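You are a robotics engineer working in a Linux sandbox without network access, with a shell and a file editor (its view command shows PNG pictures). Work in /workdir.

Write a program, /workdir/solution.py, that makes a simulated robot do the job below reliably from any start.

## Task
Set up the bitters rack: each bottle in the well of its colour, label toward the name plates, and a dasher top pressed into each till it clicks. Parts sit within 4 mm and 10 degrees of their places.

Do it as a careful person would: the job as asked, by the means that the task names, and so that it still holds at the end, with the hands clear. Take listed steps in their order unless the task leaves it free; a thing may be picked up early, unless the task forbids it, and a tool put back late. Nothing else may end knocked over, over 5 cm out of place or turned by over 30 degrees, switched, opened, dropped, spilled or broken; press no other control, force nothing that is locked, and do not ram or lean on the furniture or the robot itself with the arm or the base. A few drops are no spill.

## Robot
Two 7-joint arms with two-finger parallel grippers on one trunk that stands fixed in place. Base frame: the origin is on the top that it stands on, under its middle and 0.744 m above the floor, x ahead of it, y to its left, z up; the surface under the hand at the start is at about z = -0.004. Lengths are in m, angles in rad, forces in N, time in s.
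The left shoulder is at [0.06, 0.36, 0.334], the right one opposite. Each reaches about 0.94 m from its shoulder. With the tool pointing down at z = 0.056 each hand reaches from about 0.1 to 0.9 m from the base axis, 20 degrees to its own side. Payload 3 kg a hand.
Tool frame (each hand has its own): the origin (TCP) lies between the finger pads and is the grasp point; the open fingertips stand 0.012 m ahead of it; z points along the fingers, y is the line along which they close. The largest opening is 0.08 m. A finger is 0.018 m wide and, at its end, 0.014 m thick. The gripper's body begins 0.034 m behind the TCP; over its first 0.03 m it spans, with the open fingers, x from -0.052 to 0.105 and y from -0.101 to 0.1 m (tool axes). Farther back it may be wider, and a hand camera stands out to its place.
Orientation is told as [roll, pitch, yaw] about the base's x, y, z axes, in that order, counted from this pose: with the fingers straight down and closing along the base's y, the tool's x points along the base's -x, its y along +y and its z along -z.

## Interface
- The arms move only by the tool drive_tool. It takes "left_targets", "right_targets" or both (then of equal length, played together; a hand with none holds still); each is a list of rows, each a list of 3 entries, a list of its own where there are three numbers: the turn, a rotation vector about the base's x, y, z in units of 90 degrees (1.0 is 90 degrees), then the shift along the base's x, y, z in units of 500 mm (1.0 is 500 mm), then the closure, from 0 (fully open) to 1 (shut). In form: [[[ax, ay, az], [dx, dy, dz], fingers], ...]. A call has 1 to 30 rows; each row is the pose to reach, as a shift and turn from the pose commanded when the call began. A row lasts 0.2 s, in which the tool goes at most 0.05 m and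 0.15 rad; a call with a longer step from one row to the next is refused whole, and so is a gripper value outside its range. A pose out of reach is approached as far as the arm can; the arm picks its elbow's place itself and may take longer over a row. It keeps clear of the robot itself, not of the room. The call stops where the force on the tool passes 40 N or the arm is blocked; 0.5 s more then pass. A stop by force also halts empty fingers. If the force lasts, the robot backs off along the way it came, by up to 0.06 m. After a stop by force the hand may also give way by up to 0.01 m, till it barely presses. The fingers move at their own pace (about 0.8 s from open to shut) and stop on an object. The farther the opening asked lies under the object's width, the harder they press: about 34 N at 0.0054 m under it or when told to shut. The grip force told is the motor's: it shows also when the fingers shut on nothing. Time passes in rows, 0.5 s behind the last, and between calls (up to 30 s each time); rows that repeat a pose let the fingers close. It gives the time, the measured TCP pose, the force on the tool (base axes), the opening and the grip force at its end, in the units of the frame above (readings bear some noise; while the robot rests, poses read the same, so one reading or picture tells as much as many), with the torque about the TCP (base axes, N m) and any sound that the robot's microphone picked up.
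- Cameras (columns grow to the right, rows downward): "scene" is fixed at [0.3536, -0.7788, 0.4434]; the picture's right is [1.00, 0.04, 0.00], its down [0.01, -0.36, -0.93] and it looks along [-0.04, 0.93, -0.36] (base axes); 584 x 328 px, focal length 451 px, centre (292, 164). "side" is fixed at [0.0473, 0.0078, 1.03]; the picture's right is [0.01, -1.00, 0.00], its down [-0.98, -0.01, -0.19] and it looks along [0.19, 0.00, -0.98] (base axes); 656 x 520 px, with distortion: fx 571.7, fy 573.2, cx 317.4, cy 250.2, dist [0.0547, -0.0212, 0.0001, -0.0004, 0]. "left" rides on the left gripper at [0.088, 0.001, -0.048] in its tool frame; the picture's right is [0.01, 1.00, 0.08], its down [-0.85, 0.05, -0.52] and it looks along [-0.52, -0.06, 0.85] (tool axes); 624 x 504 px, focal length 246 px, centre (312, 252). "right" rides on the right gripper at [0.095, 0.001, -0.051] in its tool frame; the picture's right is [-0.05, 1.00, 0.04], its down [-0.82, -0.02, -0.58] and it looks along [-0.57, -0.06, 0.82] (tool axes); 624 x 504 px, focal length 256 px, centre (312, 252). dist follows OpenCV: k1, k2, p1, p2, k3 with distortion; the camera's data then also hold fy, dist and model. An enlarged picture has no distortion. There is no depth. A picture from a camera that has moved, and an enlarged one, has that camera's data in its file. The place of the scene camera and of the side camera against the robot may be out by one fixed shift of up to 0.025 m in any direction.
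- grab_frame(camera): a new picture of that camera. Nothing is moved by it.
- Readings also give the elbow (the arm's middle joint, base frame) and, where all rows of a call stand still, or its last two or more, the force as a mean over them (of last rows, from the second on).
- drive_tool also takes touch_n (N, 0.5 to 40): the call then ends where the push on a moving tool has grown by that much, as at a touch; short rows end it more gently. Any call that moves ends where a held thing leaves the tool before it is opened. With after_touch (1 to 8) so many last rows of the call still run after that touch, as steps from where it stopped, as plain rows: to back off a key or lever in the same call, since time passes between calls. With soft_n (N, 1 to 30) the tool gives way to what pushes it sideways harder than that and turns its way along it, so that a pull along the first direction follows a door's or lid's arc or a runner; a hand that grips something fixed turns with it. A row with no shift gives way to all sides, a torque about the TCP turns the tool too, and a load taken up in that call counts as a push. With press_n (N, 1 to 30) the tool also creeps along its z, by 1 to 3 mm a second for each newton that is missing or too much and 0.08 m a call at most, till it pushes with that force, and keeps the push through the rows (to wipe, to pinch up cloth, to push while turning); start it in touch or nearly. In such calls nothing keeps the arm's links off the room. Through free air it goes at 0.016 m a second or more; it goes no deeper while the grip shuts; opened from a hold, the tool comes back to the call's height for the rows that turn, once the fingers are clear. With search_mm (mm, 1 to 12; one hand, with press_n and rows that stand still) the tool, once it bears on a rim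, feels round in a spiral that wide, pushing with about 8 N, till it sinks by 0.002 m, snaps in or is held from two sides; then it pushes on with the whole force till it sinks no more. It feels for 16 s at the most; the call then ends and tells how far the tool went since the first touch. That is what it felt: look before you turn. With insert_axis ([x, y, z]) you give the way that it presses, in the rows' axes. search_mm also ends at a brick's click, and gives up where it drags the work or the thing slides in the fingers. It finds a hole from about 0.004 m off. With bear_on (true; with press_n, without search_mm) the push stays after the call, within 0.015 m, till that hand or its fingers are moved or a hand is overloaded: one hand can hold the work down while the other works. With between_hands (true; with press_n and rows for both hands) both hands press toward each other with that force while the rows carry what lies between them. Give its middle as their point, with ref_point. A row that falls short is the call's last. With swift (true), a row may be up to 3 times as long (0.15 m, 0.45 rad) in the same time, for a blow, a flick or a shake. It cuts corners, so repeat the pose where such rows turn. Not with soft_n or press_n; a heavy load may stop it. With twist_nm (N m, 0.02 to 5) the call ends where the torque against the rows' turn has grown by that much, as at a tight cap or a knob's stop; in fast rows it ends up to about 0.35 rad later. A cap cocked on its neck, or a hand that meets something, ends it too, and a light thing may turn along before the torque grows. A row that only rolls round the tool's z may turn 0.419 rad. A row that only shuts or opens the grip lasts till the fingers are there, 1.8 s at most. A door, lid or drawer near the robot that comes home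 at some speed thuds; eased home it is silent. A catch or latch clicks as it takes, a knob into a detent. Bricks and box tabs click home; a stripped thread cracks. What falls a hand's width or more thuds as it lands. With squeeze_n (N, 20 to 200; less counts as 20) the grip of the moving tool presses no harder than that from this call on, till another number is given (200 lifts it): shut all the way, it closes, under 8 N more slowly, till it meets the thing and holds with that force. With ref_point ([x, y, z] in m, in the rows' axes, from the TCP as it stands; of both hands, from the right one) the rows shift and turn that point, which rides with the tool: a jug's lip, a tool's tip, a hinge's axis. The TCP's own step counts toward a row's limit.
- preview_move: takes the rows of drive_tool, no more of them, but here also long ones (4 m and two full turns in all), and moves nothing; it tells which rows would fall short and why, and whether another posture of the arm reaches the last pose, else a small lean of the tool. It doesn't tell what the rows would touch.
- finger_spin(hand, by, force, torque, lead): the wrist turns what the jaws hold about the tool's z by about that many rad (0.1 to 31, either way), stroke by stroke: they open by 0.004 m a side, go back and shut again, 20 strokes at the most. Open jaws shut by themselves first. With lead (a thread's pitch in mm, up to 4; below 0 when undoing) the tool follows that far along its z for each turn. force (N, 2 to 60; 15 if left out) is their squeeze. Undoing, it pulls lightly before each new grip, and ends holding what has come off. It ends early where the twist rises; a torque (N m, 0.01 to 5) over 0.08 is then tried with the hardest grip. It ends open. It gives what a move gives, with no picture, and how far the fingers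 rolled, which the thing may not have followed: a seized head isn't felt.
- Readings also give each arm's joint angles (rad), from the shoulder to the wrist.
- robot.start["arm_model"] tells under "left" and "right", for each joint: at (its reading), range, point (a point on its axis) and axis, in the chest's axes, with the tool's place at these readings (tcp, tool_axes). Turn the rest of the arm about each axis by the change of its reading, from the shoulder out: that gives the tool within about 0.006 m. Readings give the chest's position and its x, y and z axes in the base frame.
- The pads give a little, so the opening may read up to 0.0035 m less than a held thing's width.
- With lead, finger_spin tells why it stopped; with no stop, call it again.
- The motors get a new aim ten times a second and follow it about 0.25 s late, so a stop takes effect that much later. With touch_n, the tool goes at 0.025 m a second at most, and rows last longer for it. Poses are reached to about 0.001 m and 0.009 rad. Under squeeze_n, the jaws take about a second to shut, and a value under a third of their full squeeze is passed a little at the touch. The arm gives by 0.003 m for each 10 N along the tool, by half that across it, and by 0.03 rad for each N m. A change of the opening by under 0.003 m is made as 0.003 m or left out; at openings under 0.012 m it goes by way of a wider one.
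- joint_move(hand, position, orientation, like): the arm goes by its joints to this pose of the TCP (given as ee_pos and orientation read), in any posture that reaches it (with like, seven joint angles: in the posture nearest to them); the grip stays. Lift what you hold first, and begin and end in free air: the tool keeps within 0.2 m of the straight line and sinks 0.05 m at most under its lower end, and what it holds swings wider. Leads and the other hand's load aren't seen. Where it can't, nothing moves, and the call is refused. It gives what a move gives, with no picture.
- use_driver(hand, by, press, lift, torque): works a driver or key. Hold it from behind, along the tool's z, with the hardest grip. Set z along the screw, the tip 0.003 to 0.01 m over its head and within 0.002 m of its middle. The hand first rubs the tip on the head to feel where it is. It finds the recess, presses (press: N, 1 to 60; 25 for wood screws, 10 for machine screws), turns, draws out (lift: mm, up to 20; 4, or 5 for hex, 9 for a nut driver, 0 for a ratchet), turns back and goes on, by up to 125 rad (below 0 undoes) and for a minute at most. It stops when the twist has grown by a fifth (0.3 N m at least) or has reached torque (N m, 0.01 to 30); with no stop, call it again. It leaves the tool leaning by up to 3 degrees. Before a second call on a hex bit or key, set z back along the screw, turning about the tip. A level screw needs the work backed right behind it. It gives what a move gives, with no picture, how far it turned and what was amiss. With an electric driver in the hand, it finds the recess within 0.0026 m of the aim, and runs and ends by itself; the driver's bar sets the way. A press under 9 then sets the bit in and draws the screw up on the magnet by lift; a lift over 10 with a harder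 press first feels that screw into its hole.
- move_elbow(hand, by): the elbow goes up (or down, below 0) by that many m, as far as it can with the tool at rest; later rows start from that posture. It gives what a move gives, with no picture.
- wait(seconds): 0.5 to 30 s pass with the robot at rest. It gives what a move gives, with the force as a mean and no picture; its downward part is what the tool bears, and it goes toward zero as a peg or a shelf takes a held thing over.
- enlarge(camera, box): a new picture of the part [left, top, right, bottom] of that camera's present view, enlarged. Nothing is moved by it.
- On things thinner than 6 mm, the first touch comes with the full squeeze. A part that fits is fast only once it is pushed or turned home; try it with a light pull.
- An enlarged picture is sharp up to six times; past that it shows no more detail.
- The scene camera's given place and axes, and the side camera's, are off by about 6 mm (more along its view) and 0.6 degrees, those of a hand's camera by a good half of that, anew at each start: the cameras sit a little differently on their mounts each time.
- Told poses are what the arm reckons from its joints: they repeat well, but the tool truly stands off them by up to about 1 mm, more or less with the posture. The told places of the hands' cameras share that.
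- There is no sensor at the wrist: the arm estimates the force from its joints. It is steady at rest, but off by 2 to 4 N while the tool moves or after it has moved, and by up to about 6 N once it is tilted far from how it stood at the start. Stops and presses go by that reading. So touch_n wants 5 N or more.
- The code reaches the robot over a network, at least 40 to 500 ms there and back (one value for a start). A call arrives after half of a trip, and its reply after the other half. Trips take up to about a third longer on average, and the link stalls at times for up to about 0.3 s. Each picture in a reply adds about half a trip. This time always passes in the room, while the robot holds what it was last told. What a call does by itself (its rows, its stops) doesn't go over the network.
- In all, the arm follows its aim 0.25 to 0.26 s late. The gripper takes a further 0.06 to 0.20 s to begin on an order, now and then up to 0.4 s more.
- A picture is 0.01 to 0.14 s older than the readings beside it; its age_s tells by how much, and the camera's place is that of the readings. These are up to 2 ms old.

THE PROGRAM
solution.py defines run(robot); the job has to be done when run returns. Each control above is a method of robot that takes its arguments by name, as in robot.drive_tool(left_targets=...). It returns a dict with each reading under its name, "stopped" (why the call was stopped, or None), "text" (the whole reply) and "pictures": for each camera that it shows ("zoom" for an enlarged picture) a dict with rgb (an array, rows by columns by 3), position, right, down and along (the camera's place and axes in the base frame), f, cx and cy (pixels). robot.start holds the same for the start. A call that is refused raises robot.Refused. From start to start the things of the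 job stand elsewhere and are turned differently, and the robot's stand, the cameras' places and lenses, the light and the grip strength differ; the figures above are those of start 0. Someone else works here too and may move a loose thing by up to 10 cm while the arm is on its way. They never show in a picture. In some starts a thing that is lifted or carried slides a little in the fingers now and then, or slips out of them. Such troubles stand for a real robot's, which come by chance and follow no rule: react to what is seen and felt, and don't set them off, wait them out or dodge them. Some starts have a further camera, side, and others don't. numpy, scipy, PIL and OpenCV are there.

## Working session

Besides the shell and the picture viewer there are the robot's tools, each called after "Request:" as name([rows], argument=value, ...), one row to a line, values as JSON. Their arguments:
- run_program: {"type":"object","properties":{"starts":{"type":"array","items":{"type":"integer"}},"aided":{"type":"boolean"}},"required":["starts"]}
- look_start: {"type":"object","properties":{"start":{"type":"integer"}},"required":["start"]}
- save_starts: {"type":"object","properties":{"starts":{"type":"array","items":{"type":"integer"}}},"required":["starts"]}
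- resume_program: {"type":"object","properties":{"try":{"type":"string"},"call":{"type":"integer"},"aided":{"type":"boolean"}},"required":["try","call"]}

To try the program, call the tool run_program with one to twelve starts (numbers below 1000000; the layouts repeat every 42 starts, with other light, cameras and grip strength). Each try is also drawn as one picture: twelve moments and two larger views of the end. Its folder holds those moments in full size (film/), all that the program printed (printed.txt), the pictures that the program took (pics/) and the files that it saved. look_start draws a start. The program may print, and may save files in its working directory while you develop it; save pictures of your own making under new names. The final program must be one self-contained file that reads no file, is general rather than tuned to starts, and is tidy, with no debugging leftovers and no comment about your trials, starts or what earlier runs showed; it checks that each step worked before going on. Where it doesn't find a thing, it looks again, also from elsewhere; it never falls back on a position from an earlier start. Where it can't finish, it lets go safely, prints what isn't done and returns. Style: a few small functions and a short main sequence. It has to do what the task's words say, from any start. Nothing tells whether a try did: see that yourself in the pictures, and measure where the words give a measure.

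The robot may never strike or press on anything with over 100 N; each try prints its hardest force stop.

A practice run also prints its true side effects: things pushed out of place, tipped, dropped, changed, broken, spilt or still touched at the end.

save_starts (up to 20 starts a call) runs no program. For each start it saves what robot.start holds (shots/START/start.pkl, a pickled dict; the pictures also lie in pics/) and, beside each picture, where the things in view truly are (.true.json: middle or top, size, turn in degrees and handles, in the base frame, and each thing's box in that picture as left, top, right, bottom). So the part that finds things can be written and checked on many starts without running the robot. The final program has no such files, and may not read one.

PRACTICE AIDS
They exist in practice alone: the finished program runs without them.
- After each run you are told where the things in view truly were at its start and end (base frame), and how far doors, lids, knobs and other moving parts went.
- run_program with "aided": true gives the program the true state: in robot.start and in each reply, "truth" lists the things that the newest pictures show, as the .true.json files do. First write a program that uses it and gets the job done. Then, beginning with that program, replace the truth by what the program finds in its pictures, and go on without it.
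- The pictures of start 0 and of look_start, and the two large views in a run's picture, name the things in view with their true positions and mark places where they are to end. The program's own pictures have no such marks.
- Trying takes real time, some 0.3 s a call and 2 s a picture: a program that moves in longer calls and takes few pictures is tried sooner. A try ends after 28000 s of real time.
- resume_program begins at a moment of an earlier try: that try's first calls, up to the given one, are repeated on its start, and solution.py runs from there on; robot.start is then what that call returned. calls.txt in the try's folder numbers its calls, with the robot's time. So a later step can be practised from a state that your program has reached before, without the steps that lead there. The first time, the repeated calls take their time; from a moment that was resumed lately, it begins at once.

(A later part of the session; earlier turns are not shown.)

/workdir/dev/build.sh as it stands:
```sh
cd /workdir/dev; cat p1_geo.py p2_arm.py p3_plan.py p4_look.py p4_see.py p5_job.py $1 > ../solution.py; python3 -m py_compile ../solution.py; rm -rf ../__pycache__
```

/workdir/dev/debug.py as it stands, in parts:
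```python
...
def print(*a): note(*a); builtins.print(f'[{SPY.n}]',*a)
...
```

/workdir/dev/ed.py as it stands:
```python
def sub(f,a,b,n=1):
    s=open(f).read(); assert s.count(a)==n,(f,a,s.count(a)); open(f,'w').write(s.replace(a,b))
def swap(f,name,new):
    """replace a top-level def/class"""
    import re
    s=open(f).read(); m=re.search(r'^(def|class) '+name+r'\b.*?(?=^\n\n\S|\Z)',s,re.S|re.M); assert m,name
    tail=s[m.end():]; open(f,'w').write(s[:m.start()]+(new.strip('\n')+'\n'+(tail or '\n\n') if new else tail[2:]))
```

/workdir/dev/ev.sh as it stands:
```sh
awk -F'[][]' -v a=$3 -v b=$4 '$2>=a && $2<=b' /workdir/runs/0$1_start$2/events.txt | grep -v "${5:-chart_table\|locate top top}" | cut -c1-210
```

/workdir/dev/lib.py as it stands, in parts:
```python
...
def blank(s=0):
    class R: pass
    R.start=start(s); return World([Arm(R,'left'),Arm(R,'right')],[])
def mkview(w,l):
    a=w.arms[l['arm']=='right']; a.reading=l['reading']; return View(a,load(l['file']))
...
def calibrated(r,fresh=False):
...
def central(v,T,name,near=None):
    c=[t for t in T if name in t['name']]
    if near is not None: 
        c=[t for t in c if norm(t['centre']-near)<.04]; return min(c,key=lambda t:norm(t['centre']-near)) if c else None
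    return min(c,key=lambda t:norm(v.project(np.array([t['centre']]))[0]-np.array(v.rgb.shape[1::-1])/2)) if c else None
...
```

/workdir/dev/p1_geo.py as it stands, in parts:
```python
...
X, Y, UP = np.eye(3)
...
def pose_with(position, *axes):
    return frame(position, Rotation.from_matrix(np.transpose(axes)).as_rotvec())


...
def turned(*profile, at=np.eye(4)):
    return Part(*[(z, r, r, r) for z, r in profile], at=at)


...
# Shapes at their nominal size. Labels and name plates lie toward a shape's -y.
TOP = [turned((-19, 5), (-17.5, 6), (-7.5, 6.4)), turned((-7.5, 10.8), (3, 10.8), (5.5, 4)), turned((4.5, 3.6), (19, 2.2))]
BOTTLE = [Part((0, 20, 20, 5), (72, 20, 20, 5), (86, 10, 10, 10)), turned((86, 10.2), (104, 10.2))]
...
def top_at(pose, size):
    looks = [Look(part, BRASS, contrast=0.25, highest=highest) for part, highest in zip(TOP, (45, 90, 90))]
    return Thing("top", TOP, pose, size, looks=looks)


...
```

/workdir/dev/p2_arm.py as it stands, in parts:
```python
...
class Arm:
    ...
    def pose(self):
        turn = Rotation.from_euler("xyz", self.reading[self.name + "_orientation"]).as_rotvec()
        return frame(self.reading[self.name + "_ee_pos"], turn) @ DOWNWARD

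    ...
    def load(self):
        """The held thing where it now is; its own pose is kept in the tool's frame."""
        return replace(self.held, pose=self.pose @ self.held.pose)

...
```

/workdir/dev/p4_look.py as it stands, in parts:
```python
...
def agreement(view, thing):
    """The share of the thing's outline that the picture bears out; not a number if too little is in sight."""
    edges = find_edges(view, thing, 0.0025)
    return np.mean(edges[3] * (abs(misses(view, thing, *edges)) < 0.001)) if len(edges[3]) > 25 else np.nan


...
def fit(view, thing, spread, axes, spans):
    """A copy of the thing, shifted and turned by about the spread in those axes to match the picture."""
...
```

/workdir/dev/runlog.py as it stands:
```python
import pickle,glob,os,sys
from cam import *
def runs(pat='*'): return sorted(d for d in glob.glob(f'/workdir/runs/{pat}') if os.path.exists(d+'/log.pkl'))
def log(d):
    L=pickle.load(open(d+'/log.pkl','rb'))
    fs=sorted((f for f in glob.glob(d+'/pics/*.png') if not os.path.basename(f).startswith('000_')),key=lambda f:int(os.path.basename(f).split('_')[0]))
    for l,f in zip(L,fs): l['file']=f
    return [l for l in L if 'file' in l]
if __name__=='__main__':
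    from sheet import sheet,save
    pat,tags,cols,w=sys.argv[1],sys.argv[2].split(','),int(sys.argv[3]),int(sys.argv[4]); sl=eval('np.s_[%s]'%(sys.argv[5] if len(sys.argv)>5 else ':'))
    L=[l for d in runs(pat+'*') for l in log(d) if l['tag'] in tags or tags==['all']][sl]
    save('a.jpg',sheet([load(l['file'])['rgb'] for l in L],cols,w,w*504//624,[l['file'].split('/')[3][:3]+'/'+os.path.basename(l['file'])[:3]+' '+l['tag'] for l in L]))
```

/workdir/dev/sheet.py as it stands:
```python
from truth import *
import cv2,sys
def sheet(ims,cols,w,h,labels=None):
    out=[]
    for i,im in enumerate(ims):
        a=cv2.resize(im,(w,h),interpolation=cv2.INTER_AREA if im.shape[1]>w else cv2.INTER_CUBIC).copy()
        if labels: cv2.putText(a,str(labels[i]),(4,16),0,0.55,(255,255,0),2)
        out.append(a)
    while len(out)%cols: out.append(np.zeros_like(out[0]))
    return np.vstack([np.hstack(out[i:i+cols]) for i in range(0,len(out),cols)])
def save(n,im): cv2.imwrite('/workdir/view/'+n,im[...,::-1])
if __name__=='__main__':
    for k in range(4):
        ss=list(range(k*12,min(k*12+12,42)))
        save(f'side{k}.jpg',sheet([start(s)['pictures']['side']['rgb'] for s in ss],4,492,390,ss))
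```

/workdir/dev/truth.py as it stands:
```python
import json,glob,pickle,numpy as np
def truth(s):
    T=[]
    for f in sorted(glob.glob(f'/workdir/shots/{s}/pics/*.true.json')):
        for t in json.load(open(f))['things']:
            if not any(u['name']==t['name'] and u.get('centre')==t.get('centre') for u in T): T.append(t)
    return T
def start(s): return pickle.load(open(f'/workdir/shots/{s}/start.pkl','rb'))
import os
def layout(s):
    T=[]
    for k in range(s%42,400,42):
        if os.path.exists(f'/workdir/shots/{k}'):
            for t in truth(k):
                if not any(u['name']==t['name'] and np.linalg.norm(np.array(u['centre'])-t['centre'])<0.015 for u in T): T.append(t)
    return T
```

View /workdir/view/a.jpg

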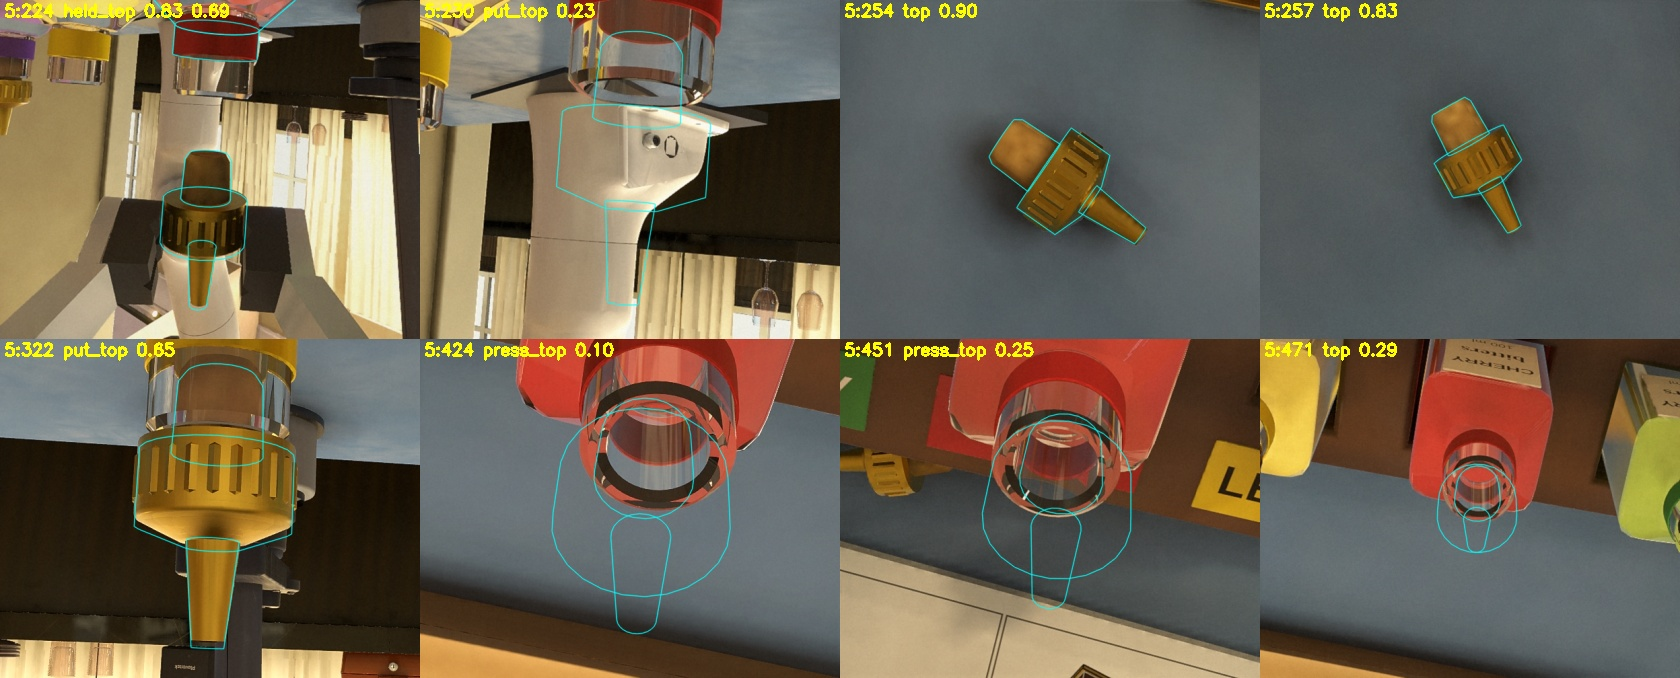

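```bash
cd /workdir/dev; cat > e6.py <<'E'
from lib import *
# errors (estimate - truth) at held_top views, in (depth along view, across, up)
for r in sum((runs(p+'*') for p in sys.argv[1].split(',')),[]):
    L=pickle.load(open(r+'/log.pkl','rb')); w=blank()
    for l in L:
        if l['tag']!='held_top' or 'bottle' not in l['fits'][-1][0]: continue
        a=w.arms[l['arm']=='right']; a.reading=l['reading']; d=-a.pose[:3,0]*[1,1,0]; d/=norm(d); A=np.array([d,np.cross(UP,d),UP])
        t0,t1=l['fits'][0][1],l['fits'][-2][2]; n,b0,b1,_=l['fits'][-1]
        ut=central(None,l['truth'],'dasher top',t1[:3,3]); ub=[u for u in l['truth'] if n.split()[0] in u['name']]
        if not ut or not ub: print('-'); continue
        ub=ub[0]; s=ub['size'][2]/.104 if 0 else 1
        e=lambda P,u,z:A@(P[:3]@[0,0,z,1]-u['centre'])*1000
        print(r[-10:],l['call'],l['arm'][0],'t%.0f'%np.degrees(np.arccos(-a.pose[2,2])),'top',e(t0,ut,0).round(1),e(t1,ut,0).round(1),'tilt',ut['tilt'],'bot',e(b0,ub,.052).round(1),e(b1,ub,.052).round(1),'rel0 %.1f rel %.1f %.1f'%((e(t0,ut,0)-e(b0,ub,.052))[0],*(e(t1,ut,0)-e(b1,ub,.052))[:2]))
E
OMP_NUM_THREADS=1 python3 e6.py 018; grep -h calibrate ../runs/018*/events.txt; python3 -c "
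import pickle;L=pickle.load(open('/workdir/runs/018_start5/log.pkl','rb'))
print([l['truth'] for l in L if l['call']==224])"
```

```text
018_start0 278 r t62 top [ 0.2  0.9 -0.8] [-0.1  0.8 -0.8] tilt 1 bot [1.4 0.5 1.3] [1.3 0.2 1.6] rel0 -1.2 rel -1.4 0.6
018_start0 314 l t45 top [-0.6 -0.1 -0.9] [-1.1  0.5 -0.4] tilt 1 bot [-0.5 -0.5  1.3] [-0.4 -0.1  1.5] rel0 -0.2 rel -0.6 0.7
018_start0 349 l t45 top [-1.5  0.4  0.1] [-1.5  0.5 -0.5] tilt 1 bot [-0.6 -1.5  1.3] [-0.5 -0.4  1.4] rel0 -0.9 rel -1.0 0.9
018_start0 385 r t45 top [-2.2  0.7 -0.3] [-2.3  0.5 -1. ] tilt 1 bot [-0.   0.4  1.3] [-0.2  0.6  0.1] rel0 -2.2 rel -2.0 -0.1
018_start0 448 l t62 top [-1.2  0.1 -1.4] [-1.5 -0.1 -1.1] tilt 1 bot [-0.1 -0.1  1.3] [-0.1 -0.3  1.2] rel0 -1.1 rel -1.4 0.3
18_start12 210 r t45 top [-0.6  0.1  3.5] [-0.7  0.4  3.4] tilt 0 bot [-1.   0.3 -1.5] [-0.8  0.2 -0.6] rel0 0.5 rel 0.1 0.2
18_start12 279 r t45 top [0.2 0.  0.3] [-0.3  0.1  0.4] tilt 1 bot [-0.6  0.5 -1.5] [-0.3  0.7 -0.6] rel0 0.8 rel 0.0 -0.6
18_start12 317 r t45 top [-0.1  0.6  1.9] [-0.3  0.9  0.8] tilt 1 bot [ 0.6  0.3 -1.5] [ 0.6  0.7 -1.4] rel0 -0.7 rel -0.9 0.1
18_start12 357 l t45 top [-0.5  0.1  1.7] [-0.2  0.9 -0.2] tilt 1 bot [ 0.3 -0.6 -1.5] [ 0.2  0.  -1.7] rel0 -0.8 rel -0.4 0.9
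18_start12 540 l t45 top [-0.6  0.6  0.5] [-0.7  0.6 -0.2] tilt 1 bot [-0.1 -0.  -1.5] [ 0.   0.  -0.8] rel0 -0.5 rel -0.8 0.6
018_start5 203 l t62 top [-2.4  1.7  0.5] [-2.2  1.5 -0.1] tilt 7 bot [-0.3 -1.   0.9] [-0.2  0.6 -0.3] rel0 -2.1 rel -2.0 0.9
018_start5 224 r t53 top [-6.1  0.9  0.5] [-5.1  0.7 -1.3] tilt 1 bot [0.5 1.1 0.9] [0.5 0.4 1.1] rel0 -6.6 rel -5.7 0.3
018_start5 317 l t45 top [-1.2  0.2  0. ] [-1.7  0.7  0.1] tilt 1 bot [0.7 1.4 0.9] [0.7 1.5 0.9] rel0 -1.9 rel -2.4 -0.8
018_start5 406 l t45 top [-1.1  1.3  3.3] [-0.8  1.6  1.1] tilt 0 bot [2.1 0.3 0.9] [2.  1.2 0.8] rel0 -3.1 rel -2.8 0.4
018_start9 526 r t45 top [-3.8 -0.   0.5] [-3.4 -0.2 -0.7] tilt 4 bot [-0.3 -0.1  1.3] [-0.2  0.2  1.6] rel0 -3.5 rel -3.2 -0.4
018_start9 563 r t45 top [-0.8 -0.5 -0.4] [-1.  -0.6 -0. ] tilt 1 bot [ 0.4 -0.5  1.3] [ 0.4 -0.6  1.4] rel0 -1.1 rel -1.3 0.0
018_start9 602 r t45 top [-0.7 -0.9  0.5] [-0.9 -0.9  0.4] tilt 1 bot [ 0.3 -0.2  1.3] [0.2 0.1 1. ] rel0 -1.0 rel -1.0 -1.0
018_start9 638 r t45 top [-0.7 -0.   1.8] [-0.4 -0.2  0.4] tilt 0 bot [ 0.8 -1.2  1.3] [ 0.7 -0.9  0.9] rel0 -1.5 rel -1.0 0.7
018_start9 743 r t45 top [ 0.3 -0.2  0.1] [0.  0.1 0.1] tilt 1 bot [0.4 0.1 1.3] [0.3 0.2 1. ] rel0 -0.1 rel -0.2 -0.1
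[43] calibrate [[-4.0, 0.7, -3.7, 4.3, 8.1, -4.6], [1.6, -1.5, -1.6, -1.9, -0.6, 1.7], array([ 0.4023, -0.0174, -0.0031]), np.float64(0.9957)]
[41] calibrate [[0.4, -2.8, 3.7, -3.7, -2.9, -0.6], [3.9, 0.2, 7.9, -1.6, -2.1, 3.7], array([ 0.3994,  0.087 , -0.0044]), np.float64(1.0279)]
[40] calibrate [[0.6, -0.3, -0.6, 3.9, 0.1, 6.9], [3.2, -1.5, 0.6, -4.7, -0.7, 2.3], array([ 0.3923, -0.133 , -0.0036]), np.float64(0.9984)]
[42] calibrate [[-0.7, -0.1, 1.1, 6.3, 0.9, 4.8], [-0.5, 6.1, -0.9, 1.1, 0.7, -2.2], array([ 0.4596,  0.1263, -0.0098]), np.float64(0.9708)]
[[{'name': 'bitters rack', 'centre': [0.393, -0.133, 0.015], 'size': [0.35, 0.1, 0.038], 'yaw': 79.0, 'tilt': 0, 'foot_top_z': [-0.004, 0.034]}, {'name': 'orange bitters bottle', 'centre': [0.354, -0.266, 0.061], 'size': [0.04, 0.04, 0.104], 'yaw': 77.0, 'tilt': 0, 'foot_top_z': [0.009, 0.113]}, {'name': 'celery bitters bottle', 'centre': [0.367, -0.199, 0.061], 'size': [0.04, 0.04, 0.104], 'yaw': 82.0, 'tilt': 0, 'foot_top_z': [0.009, 0.113]}, {'name': 'cherry bitters bottle', 'centre': [0.38, -0.131, 0.061], 'size': [0.04, 0.04, 0.104], 'yaw': 75.0, 'tilt': 0, 'foot_top_z': [0.009, 0.113]}, {'name': 'lemon bitters bottle', 'centre': [0.393, -0.062, 0.061], 'size': [0.04, 0.04, 0.104], 'yaw': 78.0, 'tilt': 0, 'foot_top_z': [0.009, 0.113]}, {'name': 'lavender bitters bottle', 'centre': [0.406, 0.004, 0.061], 'size': [0.04, 0.04, 0.104], 'yaw': 79.0, 'tilt': 0, 'foot_top_z': [0.009, 0.113]}, {'name': 'dasher top', 'centre': [0.503, 0.072, 0.006], 'size': [0.022, 0.022, 0.038], 'yaw': 145.0, 'tilt': 91, 'foot_top_z': [-0.005, 0.018]}, {'name': 'dasher top', 'centre': [0.406, 0.004, 0.122], 'size': [0.022, 0.022, 0.038], 'yaw': 65.0, 'tilt': 0, 'foot_top_z': [0.103, 0.141]}, {'name': 'dasher top', 'centre': [0.376, -0.126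, 0.148], 'size': [0.022, 0.022, 0.038], 'yaw': -51.0, 'tilt': 1, 'foot_top_z': [0.128, 0.167]}, {'name': 'dasher top', 'centre': [0.354, -0.394, 0.006], 'size': [0.022, 0.022, 0.038], 'yaw': -84.0, 'tilt': 91, 'foot_top_z': [-0.007, 0.019]}, {'name': 'dasher top', 'centre': [0.272, -0.178, 0.006], 'size': [0.022, 0.022, 0.038], 'yaw': 37.0, 'tilt': 91, 'foot_top_z': [-0.005, 0.018]}, {'name': 'dasher block', 'centre': [0.221, -0.108, 0.004], 'size': [0.212, 0.042, 0.016], 'yaw': -103.0, 'tilt': 180, 'foot_top_z': [-0.004, 0.012]}, {'name': 'leaflet', 'centre': [0.605, -0.177, 0.138], 'size': [0.452, 0.207, 0.285], 'yaw': -105.0, 'tilt': 0, 'foot_top_z': [-0.004, 0.281]}]]
```

```bash
cd /workdir/dev; cat > e13.py <<'E'
from lib import *
import pickle
def held_cases(pats):
  for r in sum((runs(p+'*') for p in pats.split(',')),[]):
    w,L=calibrated(r)
    for l in L:
        if l['tag']!='held_top' or not l['fits']: continue
        v=mkview(w,l); a=v.arm; t0=l['fits'][0][1]; ut=central(None,l['truth'],'dasher top',t0[:3,3])
        if not ut: continue
        d=-a.pose[:3,0]*[1,1,0]; d/=norm(d); A=np.array([d,np.cross(UP,d),UP])
        across=a.pose[:3,1]; axes=pose_with(a.pose[:3,3],np.cross(across,t0[:3,2]),across,t0[:3,2])
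        yield r,w,l,v,t0,ut,A,axes
if __name__=='__main__':
  E=[]
  for r,w,l,v,t0,ut,A,axes in held_cases(sys.argv[1]):
    t=top_at(t0,w.size)
    f=fit(v,t,np.array([.005,.001,.003,.01,.03,.02]),axes,(.005,.003,.002,.001,.001))
    e0=A@(t0[:3,3]-ut['centre'])*1000; e1=A@(f.place-ut['centre'])*1000
    E.append([e0[0],e1[0]]); print(r[-10:],l['call'],l['arm'][0],'t%.0f'%np.degrees(np.arccos(-v.arm.pose[2,2])),'prior %.1f free %.1f'%(e0[0],e1[0]),'tilt',ut['tilt'],'%.1f'%np.degrees(np.arcsin(f.pose[:3,2]@A[0])),'%.2f'%agreement(v,f))
  E=np.array(E); print(E.mean(0),E.std(0))
E
OMP_NUM_THREADS=1 python3 e13.py 018,015
```

```text
018_start0 278 r t62 prior 0.2 free -0.6 tilt 1 -0.0 0.78
018_start0 314 l t45 prior -0.6 free -2.5 tilt 1 -0.2 0.82
018_start0 349 l t45 prior -1.5 free -2.4 tilt 1 0.6 0.58
018_start0 385 r t45 prior -2.2 free -2.7 tilt 1 -0.0 0.79
018_start0 448 l t62 prior -1.2 free -1.9 tilt 1 0.1 0.76
18_start12 210 r t45 prior -0.6 free -2.1 tilt 0 -0.6 0.82
18_start12 279 r t45 prior 0.2 free -1.6 tilt 1 -0.0 0.83
18_start12 317 r t45 prior -0.1 free -1.7 tilt 1 0.2 0.76
18_start12 357 l t45 prior -0.5 free -1.1 tilt 1 0.0 0.78
18_start12 540 l t45 prior -0.6 free -1.5 tilt 1 0.5 0.82
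018_start5 203 l t62 prior -2.4 free -1.2 tilt 7 5.4 0.74
018_start5 224 r t53 prior -6.1 free -2.8 tilt 1 -0.5 0.83
018_start5 317 l t45 prior -1.2 free -3.8 tilt 1 0.3 0.77
018_start5 406 l t45 prior -1.1 free -2.5 tilt 0 -0.4 0.81
018_start9 526 r t45 prior -3.8 free -1.9 tilt 4 3.0 0.68
018_start9 563 r t45 prior -0.8 free -1.8 tilt 1 -0.0 0.68
018_start9 602 r t45 prior -0.7 free -1.7 tilt 1 -0.1 0.74
018_start9 638 r t45 prior -0.7 free -0.9 tilt 0 -1.9 0.76
018_start9 743 r t45 prior 0.3 free -1.4 tilt 1 0.5 0.81
015_start0 209 r t62 prior -0.6 free -0.7 tilt 1 -0.1 0.78
015_start0 228 l t38 prior 0.8 free -0.1 tilt 91 -0.3 0.76
015_start0 247 l t45 prior -0.9 free -1.9 tilt 1 0.2 0.82
015_start0 264 l t20 prior -0.2 free 0.0 tilt 91 89.2 0.73
015_start0 282 l t45 prior -1.9 free -2.2 tilt 1 0.6 0.58
015_start0 335 l t45 prior -1.0 free -1.5 tilt 1 0.3 0.64
015_start0 383 r t30 prior -0.2 free -1.8 tilt 92 -0.6 0.72
015_start0 402 r t45 prior -1.8 free -1.6 tilt 1 -0.4 0.79
015_start0 424 l t38 prior 0.1 free -0.5 tilt 91 -15.0 0.79
015_start0 443 l t45 prior -1.5 free -1.8 tilt 1 0.3 0.78
015_start1 68 l t10 prior -1.2 free -2.5 tilt 91 -88.0 0.88
015_start1 217 r t45 prior -1.9 free -1.9 tilt 1 -0.1 0.77
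015_start1 236 r t45 prior -1.4 free -1.3 tilt 1 -0.1 0.80
015_start1 255 r t62 prior -1.8 free -0.9 tilt 1 0.3 0.77
015_start1 275 r t20 prior -1.1 free -2.3 tilt 92 -0.1 0.69
015_start1 294 r t45 prior -1.4 free -1.3 tilt 1 -0.0 0.73
015_start1 312 r t0 prior -1.0 free -4.1 tilt 92 2.9 0.77
015_start1 332 r t45 prior -2.5 free -2.0 tilt 1 -0.1 0.80
15_start10 74 l t10 prior -0.2 free -0.7 tilt 91 -60.2 0.80
15_start10 214 r t45 prior -3.0 free -2.1 tilt 3 1.3 0.81
15_start10 262 l t62 prior -1.2 free -0.6 tilt 1 -0.4 0.68
15_start10 286 r t62 prior -2.9 free -0.4 tilt 11 5.5 0.67
15_start10 345 r t53 prior -1.3 free -0.6 tilt 1 -0.2 0.78
15_start10 364 l t38 prior 0.4 free -0.3 tilt 91 -0.7 0.82
15_start10 381 l t45 prior -1.0 free -0.9 tilt 1 0.6 0.75
15_start11 72 l t0 prior -0.7 free -1.6 tilt 92 0.3 0.75
15_start12 64 r t20 prior -0.1 free -1.0 tilt 91 -0.6 0.76
15_start12 206 r t45 prior -2.3 free -2.2 tilt 1 0.2 0.83
15_start12 503 r t62 prior -1.9 free -1.6 tilt 1 0.3 0.73
15_start12 522 l t30 prior 0.4 free 0.0 tilt 91 -89.6 0.80
015_start2 564 r t45 prior -2.6 free -2.0 tilt 2 0.8 0.83
015_start2 585 l t62 prior -1.5 free -1.8 tilt 1 0.2 0.76
015_start2 643 r t62 prior -2.7 free -2.3 tilt 2 1.3 0.77
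015_start4 382 r t45 prior -0.5 free -2.0 tilt 1 0.4 0.77
015_start4 402 r t62 prior -1.7 free -1.3 tilt 1 0.2 0.79
015_start4 423 l t62 prior -1.4 free -2.1 tilt 1 0.3 0.79
015_start4 441 r t30 prior -0.6 free -0.7 tilt 91 -89.6 0.83
015_start4 462 r t45 prior -1.5 free -2.5 tilt 1 0.2 0.81
015_start4 484 l t15 prior -1.9 free -2.1 tilt 92 -0.3 0.75
015_start4 504 l t45 prior -0.1 free -1.4 tilt 1 -4.8 0.80
015_start5 67 l t0 prior -2.1 free -3.0 tilt 91 -88.5 0.87
015_start6 193 r t45 prior -1.3 free -2.4 tilt 1 0.1 0.78
015_start6 213 r t62 prior -0.8 free -0.8 tilt 1 0.2 0.71
015_start6 263 r t62 prior -0.6 free -1.0 tilt 1 0.6 0.73
015_start6 312 r t62 prior -0.8 free -0.6 tilt 1 0.0 0.76
015_start6 330 l t45 prior -0.7 free -1.8 tilt 91 -0.1 0.85
015_start6 382 l t53 prior -0.3 free -1.0 tilt 2 0.2 0.83
015_start6 400 r t10 prior -1.4 free -4.1 tilt 90 -0.0 0.76
015_start6 419 r t45 prior -1.4 free -2.3 tilt 1 -0.2 0.80
015_start6 469 l t15 prior -0.3 free -4.9 tilt 91 -45.4 0.62
015_start6 488 l t45 prior -1.9 free -4.4 tilt 10 0.2 0.69
015_start7 70 r t10 prior -1.3 free -1.4 tilt 91 -87.8 0.87
015_start7 206 r t45 prior -0.3 free 0.3 tilt 1 -0.4 0.78
015_start7 226 r t45 prior -0.5 free 0.1 tilt 1 -0.3 0.78
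015_start7 318 r t20 prior -0.6 free -1.3 tilt 91 -88.5 0.79
015_start7 337 r t45 prior -0.6 free 0.4 tilt 1 0.2 0.77
015_start7 404 r t30 prior 0.1 free 0.1 tilt 91 -89.1 0.78
015_start7 424 r t45 prior -0.6 free 0.2 tilt 1 0.0 0.77
015_start7 442 r t15 prior -1.8 free -0.8 tilt 91 -0.6 0.74
015_start7 463 r t45 prior -1.2 free -0.2 tilt 1 0.0 0.76
015_start9 195 r t45 prior -2.1 free -2.0 tilt 1 0.3 0.72
015_start9 212 r t45 prior 1.3 free 0.5 tilt 91 -89.0 0.70
015_start9 232 r t45 prior -2.4 free -2.6 tilt 1 -0.2 0.75
015_start9 255 l t62 prior -1.8 free -1.6 tilt 1 0.5 0.80
015_start9 275 r t30 prior -0.4 free 0.3 tilt 91 -0.1 0.79
015_start9 314 r t45 prior -2.2 free -2.2 tilt 1 0.2 0.72
[-1.14 -1.54] [1.06 1.09]
```

```bash
cd /workdir/dev; python3 - <<'E'
from ed import *
sub('p1_geo.py','TOP = [turned((-19, 5), (-17.5, 6), (-7.5, 6.4)), turned((-7.5, 10.8), (3, 10.8), (5.5, 4)), turned((4.5, 3.6), (19, 2.2))]','TOP = [turned((-19.2, 5.1), (-17.7, 6.1), (-7.6, 6.5)), turned((-7.6, 11), (3, 11), (5.6, 4)),\n       turned((4.5, 3.7), (19.2, 2.2))]')
E
cat > e14.py <<'E'
from e13 import *
C=[c for c in held_cases('018,015') if c[4][2,2]>.9]
for dx,dz,ty,spans in ((.0004,.0004,.003,(.003,.002)),(.001,.001,.02,(.005,.003,.002)),(.002,.002,.03,(.005,.003,.002)),(.002,.002,.03,(.005,.003,.002,.001)),(.001,.001,.02,(.005,.003,.002,.001)),(.004,.003,.06,(.005,.003,.002,.001)),(.002,.002,.06,(.008,.005,.003,.002,.0012))):
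    E=[]
    for r,w,l,v,t0,ut,A,axes in C:
        f=fit(v,top_at(t0,w.size),np.array([dx,.0003,dz,.002,ty,.02]),axes,spans); E.append(A[0]@(f.place-ut['centre'])*1000)
    E=np.array(E); print(dx,dz,ty,spans,'%.2f %.2f'%(E.mean(),E.std()),np.sort(E)[[0,1,2,-3,-2,-1]])
E
OMP_NUM_THREADS=1 python3 e14.py; cat e5.py; sh ev.sh 18 9 80 100; sh ev.sh 18 9 225 237;  sh ev.sh 18 9 345 360
```

```text
0.0004 0.0004 0.003 (0.003, 0.002) -1.21 0.95 [-5.14 -3.36 -2.8   0.04  0.15  0.23]
0.001 0.001 0.02 (0.005, 0.003, 0.002) -0.93 0.84 [-3.28 -2.87 -2.46  0.64  0.65  0.77]
0.002 0.002 0.03 (0.005, 0.003, 0.002) -0.73 0.87 [-2.7  -2.35 -2.18  1.15  1.25  1.26]
0.002 0.002 0.03 (0.005, 0.003, 0.002, 0.001) -0.44 0.88 [-2.58 -2.48 -1.83  1.43  1.52  1.62]
0.001 0.001 0.02 (0.005, 0.003, 0.002, 0.001) -0.60 0.81 [-2.36 -2.29 -2.22  1.07  1.25  1.32]
0.004 0.003 0.06 (0.005, 0.003, 0.002, 0.001) -0.40 0.90 [-2.56 -2.43 -1.73  1.43  1.61  1.68]
0.002 0.002 0.06 (0.008, 0.005, 0.003, 0.002, 0.0012) -0.55 0.86 [-2.59 -2.12 -1.92  1.2   1.49  1.54]
from lib import *
import re
for r in sum((runs(p+'*') for p in sys.argv[1].split(',')),[]):
    L=log(r); ev=open(r+'/events.txt').read().split('\n')
    for i,l in enumerate(L):
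        if l['tag']!='held_bottle': continue
        name,p0,p1,sc=l['fits'][0]; u=central(None,l['truth'],name.split()[0],p1[:3]@[0,0,.052,1]); k=[t for t in l['truth'] if 'rack' in t['name']]
        if u is None or not L[i-1]['fits']: continue
        nxt=[e for e in ev if e and l['call']<int(e[1:e.index(']')])<=l['call']+3]; out='FAIL' if any('did not go' in e for e in nxt) else 'search' if any('first touch' in e for e in nxt) else ''
        y=lambda P:np.degrees(np.arctan2(P[1,0],P[0,0])); e=(y(p1)-u['yaw']+45)%90-45; e0=(y(p0)-u['yaw']+45)%90-45; tl=np.degrees(np.arccos(min(1,p1[2,2])))
        if out or abs(e)>4 or abs(tl-u['tilt'])>3: print(r[-7:],l['call'],name[:6],'yawerr %.1f (prior %.1f) tilt %.1f true %.0f'%(e,e0,tl,u['tilt']),((p1[:3]@[0,0,.052,1]-u['centre'])*1000).round(1),'w%.1f'%(l['reading'][l['arm']+'_width']*1000),out)
[81] locate bottle orange bottle 0.61 [ 0.9 -0.2  0. ] [0.  0.  1.6]
[83] locate bottle celery bottle 0.76 [2.6 4.5 0. ] [ 0.   0.  75.5]
[83] plan celery bottle [ 0.543  0.369 -0.01 ] left [ 0.19  0.17 -0.2   2.46  0.07  0.52 -0.06]
[87] locate re_bottle celery bottle 0.81 [-0.2  0.1  0. ] [0.  0.  2.6]
[91] fetch celery l c1.8 w19.4 tilt 0
[95] locate put_rack rack 0.99 [-0.8  0.1  0. ] [ 0.   0.  -0.2]
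[96] locate held_bottle celery bottle 0.51 [-0.4  0.7 -0.3] [0.1 0.1 4.2]
[99] ! drive_tool left  {'ince the first touch': [0.0, -0.0072, -0.0003]}
[99] Setback: the celery bottle did not go down all the way.
[226] locate bottle lavender bottle 0.66 [-0.3  0.9  0. ] [ 0.  0. -1.]
[226] plan lavender bottle [ 0.291 -0.148 -0.01 ] left [ 0.91  0.35  0.23  2.19 -0.14  0.62 -2.55]
[232] locate re_bottle lavender bottle 0.73 [-0.1 -1.1  0. ] [0.  0.  1.6]
[236] ! drive_tool left stopped in row 4 (left hand): the held thing left the tool; the commanded pose is now the  {}
[236] Setback: the lavender bottle left the fingers.
[348] locate bottle lavender bottle 0.63 [-0.6  1.   0. ] [ 0.   0.  -0.3]
[348] plan lavender bottle [ 0.504 -0.379  0.01 ] left [ 1.06  1.13  0.07  1.06 -0.32  0.77  0.86]
[355] locate re_bottle lavender bottle 0.61 [-1.   0.5  0. ] [-0.  0.  0.]
[359] ! drive_tool left stopped in row 4 (left hand): the held thing left the tool; the commanded pose is now the  {}
[359] Setback: the lavender bottle left the fingers.
```

```bash
cd /workdir/dev; sh ev.sh 18 9 100 135;  sh ev.sh 18 9 237 500 | grep -v "put_rack\|re_top\|plan top"; sh ev.sh 18 9 670 730; python3 - <<'E'
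import pickle
L=pickle.load(open('/workdir/runs/018_start9/log.pkl','rb')); last=None
for l in L:
    for u in l['truth'] or []:
        if 'lavender' in u['name'] and (u['centre'],u['tilt'])!=last: last=(u['centre'],u['tilt']); print(l['call'],u['centre'],u['yaw'],u['tilt'],u['foot_top_z'])
        if 'celery' in u['name'] and l['call'] in (83,87,96): print(l['call'],u)
E
```

```text
[268] locate bottle lavender bottle 0.65 [57.3 36.1 -5.1] [ -37.4   54.2 -158.3]
[268] plan lavender bottle [ 0.275 -0.161  0.01 ] right [0.7  0.21 0.04 2.71 0.03 0.83 0.02]
[271] locate re_bottle lavender bottle 0.73 [0.1 0.5 0. ] [0.  0.  0.1]
[275] fetch lavend r c4.4 w39.4 tilt 35
[278] lower [0.2, -0.0, -0.2]
[282] locate bottle lavender bottle 0.73 [1.7 0.3 0. ] [ 0.  0. -0.]
[282] plan lavender bottle [ 0.41 -0.18  0.01] right [ 0.51  0.2  -0.04  2.69 -0.08  0.52 -3.26]
[287] locate re_bottle lavender bottle 0.33 [1.4 2.  0. ] [ 0.   0.  -0.2]
[291] fetch lavend r c4.0 w39.4 tilt 15
[294] lower [0.6, -0.2, -0.1]
[299] locate bottle lavender bottle 0.61 [-0.8  0.4  0. ] [ 0.   0.  -0.1]
[299] plan lavender bottle [ 0.508 -0.272  0.01 ] right [-0.13  0.32  0.31  2.49 -0.07  0.6  -2.85]
[303] locate re_bottle lavender bottle 0.31 [ 0.4 -0.3  0. ] [ 0.  -0.  -0.1]
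[307] fetch lavend r c3.6 w39.4 tilt 15
[310] lower [-0.2, 0.2, 0.1]
[315] locate bottle lavender bottle 0.69 [-2.   0.6  0. ] [-0.  -0.  -0.8]
[315] plan lavender bottle [ 0.5   -0.444  0.01 ] right [-0.53  0.31  0.33  2.51 -0.03  0.58 -2.79]
[319] locate re_bottle lavender bottle 0.42 [ 2.4 -1.7  0. ] [-0. -0. -0.]
[323] fetch lavend r c3.6 w39.4 tilt 15
[327] lower [1.1, 0.6, -0.0]
[332] locate bottle lavender bottle 0.64 [-2.5  0.4  0. ] [-0.  -0.   0.7]
[332] plan lavender bottle [ 0.503 -0.223  0.01 ] right [-0.12  0.35  0.38  2.45 -0.26  0.64 -3.01]
[334] ! joint_move right  {'posture': ([-0.26, -0.03, 0.56, 2.44, -0.0, 0.98, -3.2], [0.077, -0.024, 0.222, 2.445, -0.01, 0.981, -3.196])}
[336] locate re_bottle lavender bottle 0.34 [3. 1. 0.] [ 0.   0.  -0.2]
[340] fetch lavend r c3.6 w39.4 tilt 15
[343] lower [0.7, 0.3, -0.0]
[348] locate bottle lavender bottle 0.63 [-0.6  1.   0. ] [ 0.   0.  -0.3]
[348] plan lavender bottle [ 0.504 -0.379  0.01 ] left [ 1.06  1.13  0.07  1.06 -0.32  0.77  0.86]
[355] locate re_bottle lavender bottle 0.61 [-1.   0.5  0. ] [-0.  0.  0.]
[359] ! drive_tool left stopped in row 4 (left hand): the held thing left the tool; the commanded pose is now the  {}
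[359] Setback: the lavender bottle left the fingers.
[388] locate bottle lavender bottle 0.70 [ 4.1 -4.  -5.1] [ 41.6 -17.2  -4.6]
[388] plan lavender bottle [ 0.497 -0.376  0.01 ] left [ 1.03  1.1   0.12  1.11 -0.38  0.75  0.89]
[394] locate re_bottle lavender bottle 0.61 [ 1.2 -0.1  0. ] [ 0.  -0.  -0.2]
[398] fetch lavend l c6.3 w39.4 tilt 15
[403] lower [0.3, 0.4, -0.1]
[408] locate bottle lavender bottle 0.62 [0.1 0.7 0. ] [ 0.   0.  -0.5]
[411] locate bottle lavender bottle 0.75 [ 0.6 -0.1  0. ] [0.  0.  0.8]
[411] plan lavender bottle [ 0.251  0.421 -0.01 ] left [-0.8  -0.17  0.22  2.89  0.4   1.18  0.17]
[415] locate re_bottle lavender bottle 0.69 [-0.2  0.3  0. ] [ 0.   0.  -0.3]
[419] fetch lavend l c5.5 w18.7 tilt 45
[420] ! joint_move left stopped (left hand): the held thing left the tool; the commanded pose is now the measured  {'posture': ([-0.8, -0.69, 0.11, 2.55, 0.33, 2.02, 0.35], [-0.754, -0.353, 0.143, 2.775, 0.365,
[420] Setback: the lavender bottle left the fingers.
[454] locate bottle lavender bottle 0.63 [-65.9  19.2  -5.1] [ -19.   -63.8 -160.4]
[454] plan lavender bottle [0.311 0.407 0.01 ] left [-0.63  0.37  0.56  2.5  -0.43  0.98  0.09]
[458] locate re_bottle lavender bottle 0.60 [-0.4 -0.9  0. ] [ 0.  -0.   0.5]
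[462] fetch lavend l c3.7 w39.4 tilt 35
[466] lower [-0.0, 0.8, -0.2]
[470] locate bottle lavender bottle 0.63 [-0.4  0.7  0. ] [ 0.  -0.  -0.5]
[470] plan lavender bottle [0.302 0.39  0.01 ] left [-0.6   0.11  0.33  2.85  0.16  0.43 -2.89]
[475] locate re_bottle lavender bottle 0.51 [-1.6 -2.   0. ] [ 0.  -0.   0.1]
[479] fetch lavend l c5.1 w39.4 tilt 15
[485] lower [-0.1, 0.0, -1.9]
[490] locate bottle lavender bottle 0.72 [0.5 0.  0. ] [0.  0.  0.2]
[490] plan lavender bottle [ 0.251  0.39  -0.01 ] left [-0.38 -0.13  0.17  2.84  0.09  1.21  0.02]
[494] locate re_bottle lavender bottle 0.70 [-0.1  0.2  0. ] [0.  0.  0.2]
[498] fetch lavend l c4.3 w19.3 tilt 45
[672] locate press_top top 0.73 [-0.5  1.1  0. ] [ 0.  0. -0.]
[674] ! drive_tool left  {'heard': 'snap'}
[676] locate press_top top 0.71 [-1.  -0.3  0. ] [ 0.  0. -0.]
[676] press_top lavender
[676] Setback: no further top is in sight and within reach.
[696] plan top [ 0.081 -0.014  0.001] right [ 0.39  0.56  0.89  2.46 -0.34  0.8  -2.44]
[701] locate re_top top 0.69 [0.7 1.8 0. ] [ 0.   0.  -0.4]
[705] fetch top r c20.0 w10.6 tilt 27
[706] ! joint_move right stopped (right hand): the held thing left the tool; the commanded pose is now the measured {'posture': ([-0.43, -0.09, 0.82, 2.54, 0.24, 1.16, -2.42], [0.269, 0.492, 0.894, 2.482, -0.29
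[706] Setback: the top left the fingers.
[726] plan top [0.194 0.097 0.001] right [ 0.44  1.35  1.16  1.57 -0.91  1.84  0.55]
9 [0.291, -0.149, 0.041] 129.0 0 [-0.01, 0.091]
83 {'name': 'celery bitters bottle', 'centre': [0.542, 0.368, 0.041], 'size': [0.039, 0.039, 0.101], 'yaw': -13.0, 'tilt': 0, 'foot_top_z': [-0.01, 0.091]}
87 {'name': 'celery bitters bottle', 'centre': [0.542, 0.368, 0.041], 'size': [0.039, 0.039, 0.101], 'yaw': -13.0, 'tilt': 0, 'foot_top_z': [-0.01, 0.091]}
96 {'name': 'celery bitters bottle', 'centre': [0.477, 0.194, 0.098], 'size': [0.039, 0.039, 0.101], 'yaw': -82.0, 'tilt': 0, 'foot_top_z': [0.048, 0.149]}
242 [0.237, -0.192, 0.01] 129.0 90 [-0.01, 0.029]
282 [0.37, -0.211, 0.01] 127.0 90 [-0.01, 0.029]
299 [0.456, -0.27, 0.01] 87.0 90 [-0.01, 0.029]
315 [0.457, -0.418, 0.01] 60.0 90 [-0.01, 0.029]
332 [0.457, -0.241, 0.01] 110.0 90 [-0.01, 0.029]
348 [0.457, -0.358, 0.01] 66.0 90 [-0.01, 0.029]
366 [0.452, -0.355, 0.01] 65.0 90 [-0.01, 0.029]
408 [0.25, 0.42, 0.041] 136.0 0 [-0.01, 0.091]
425 [0.36, 0.395, 0.01] -12.0 90 [-0.01, 0.029]
470 [0.341, 0.421, 0.01] 39.0 90 [-0.01, 0.029]
490 [0.25, 0.39, 0.041] 33.0 0 [-0.01, 0.091]
503 [0.464, -0.009, 0.099] -101.0 1 [0.048, 0.15]
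511 [0.464, -0.009, 0.054] -98.0 0 [0.003, 0.104]
676 [0.463, -0.009, 0.054] -96.0 0 [0.003, 0.104]
```

```bash
cd /workdir/dev; python3 - <<'E'
import numpy as np,glob
for f in sorted(glob.glob('/workdir/runs/018*/calls.txt')):
    R=[l.split() for l in open(f) if l[0].isdigit()]; t=np.array([float(r[1]) for r in R]); k=np.array([r[3] for r in R]); d=np.diff(t)
    print({n:(int((k[1:]==n).sum()),np.percentile(d[k[1:]==n],[0,10,50,90]).round(1).tolist()) for n in set(k)})
E
sh ev.sh 18 12 195 240; sh ev.sh 18 12 380 550 | grep -v press_top;  sh ev.sh 18 0 195 235; sh ev.sh 18 0 405 440; ls ../runs/018_start5 ../runs/018_start5/film
```

```text
{np.str_('drive_tool'): (172, [1.3, 1.4, 1.9, 4.4]), np.str_('enlarge'): (88, [0.4, 0.4, 0.5, 0.6]), np.str_('grab_frame'): (18, [0.4, 0.4, 0.5, 0.5]), np.str_('joint_move'): (218, [1.3, 1.8, 2.7, 4.6])}
{np.str_('drive_tool'): (172, [1.1, 1.1, 1.6, 5.2]), np.str_('enlarge'): (86, [0.2, 0.2, 0.2, 0.3]), np.str_('grab_frame'): (48, [0.2, 0.2, 0.2, 0.3]), np.str_('joint_move'): (249, [1.0, 1.5, 2.5, 4.5])}
{np.str_('drive_tool'): (149, [1.1, 1.2, 1.7, 5.8]), np.str_('enlarge'): (91, [0.2, 0.2, 0.3, 0.3]), np.str_('grab_frame'): (84, [0.2, 0.2, 0.3, 0.3]), np.str_('joint_move'): (310, [1.0, 1.5, 2.5, 4.6])}
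{np.str_('drive_tool'): (256, [0.8, 1.0, 1.5, 3.6]), np.str_('enlarge'): (124, [0.0, 0.0, 0.1, 0.1]), np.str_('grab_frame'): (42, [0.0, 0.0, 0.1, 0.1]), np.str_('joint_move'): (339, [0.9, 1.4, 2.4, 4.8])}
[196] locate bottle lavender bottle 0.62 [0.4 0.4 0. ] [ 0.   0.  -2.8]
[196] plan top [ 0.419 -0.383  0.007] right [ 0.01  0.45  0.2   2.35 -0.69  1.1  -0.21]
[201] locate re_top top 0.79 [-0.5  0.6  0. ] [-0.   0.  -0.3]
[205] fetch top r c5.1 w21.3 tilt 45
[210] locate held_top top 0.58 [-0.1 -0.4 -0. ] [0.  0.  0.6]
[210] locate held_top cherry bottle 0.85 [-0.2  0.2  1. ] [-0.  0. -0.]
[212] lower [0.5, -0.2, 1.5]
[215] locate put_top top 0.81 [ 1.4 -0.8  0. ] [0. 0. 0.]
[215] plan top [ 0.173 -0.143  0.007] right [ 1.21  0.09 -0.01  2.88 -0.4   0.6  -3.31]
[220] locate re_top top 0.00 [0. 0. 0.] [0. 0. 0.]
[220] Setback: the top is not where it was.
[382] ! drive_tool left  {'heard': 'snap'}
[389] ! drive_tool left  {'heard': 'snap'}
[391] Setback: no further top is in sight and within reach.
[410] Setback: no further top is in sight and within reach.
[429] Setback: no further top is in sight and within reach.
[449] Setback: no further top is in sight and within reach.
[468] Setback: no further top is in sight and within reach.
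[486] Setback: no further top is in sight and within reach.
[506] plan top [ 0.122 -0.079  0.007] left [ 1.04  0.36  0.34  2.45 -0.08  0.51 -2.61]
[513] locate re_top top 0.71 [-0.8 -0.9  0. ] [0.  0.  0.2]
[517] fetch top l c12.6 w21.3 tilt 10
[524] lower [0.0, -0.2, 0.2]
[529] plan top [0.46  0.388 0.007] left [-0.64  0.39  0.24  2.49  1.    0.82  0.4 ]
[532] locate re_top top 0.80 [-0.3 -0.1  0. ] [0.  0.  0.1]
[536] fetch top l c5.8 w21.3 tilt 45
[540] locate held_top top 0.82 [ 0.1  0.1 -0.7] [ 0. -0. -0.]
[540] locate held_top orange bottle 0.90 [-0.  -0.2  0.7] [0. 0. 0.]
[542] lower [0.0, -0.1, -1.7]
[545] locate put_top top 0.82 [0.9 0.6 0. ] [0. 0. 0.]
[197] locate bottle lemon bottle 0.57 [0.2 0.2 0. ] [ 0.  0. -1.]
[202] locate bottle lavender bottle 0.71 [-0.3 -1.8  0. ] [ 0.  0. 48.]
[202] plan lavender bottle [ 0.012 -0.13  -0.003] left [-2.66 -0.43 -1.99  2.39 -0.66  0.68 -2.79]
[205] Setback: the left arm has no clear way.
[235] locate bottle lavender bottle 0.72 [-0.3 -1.8  0. ] [ 0.   0.  48.1]
[235] plan lavender bottle [ 0.012 -0.13  -0.003] left [ 0.42  0.5   1.2   2.38 -0.75  0.72 -2.99]
[407] lower [0.0, 0.2, -0.2]
[411] plan top [0.4   0.421 0.008] left [-0.25  0.45 -0.17  2.33  0.54  1.13  0.17]
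[415] locate re_top top 0.00 [0. 0. 0.] [0. 0. 0.]
[415] Setback: the top is not where it was.
[433] plan top [0.424 0.477 0.008] left [-0.07  0.37 -0.34  2.41  0.54  0.88  0.18]
[436] locate re_top top 0.77 [ 0.4 -0.4  0. ] [ 0.  0. -0.]
[440] fetch top l c9.7 w20.5 tilt 28
../runs/018_start5:
cal.pkl
calls.txt
events.txt
film
film.png
log.pkl
pics
printed.txt
solution.py

../runs/018_start5/film:
00_0s.png
01_39s.png
02_79s.png
03_143s.png
04_218s.png
05_321s.png
06_464s.png
07_640s.png
08_892s.png
09_1046s.png
10_1226s.png
11_1427s.png
```

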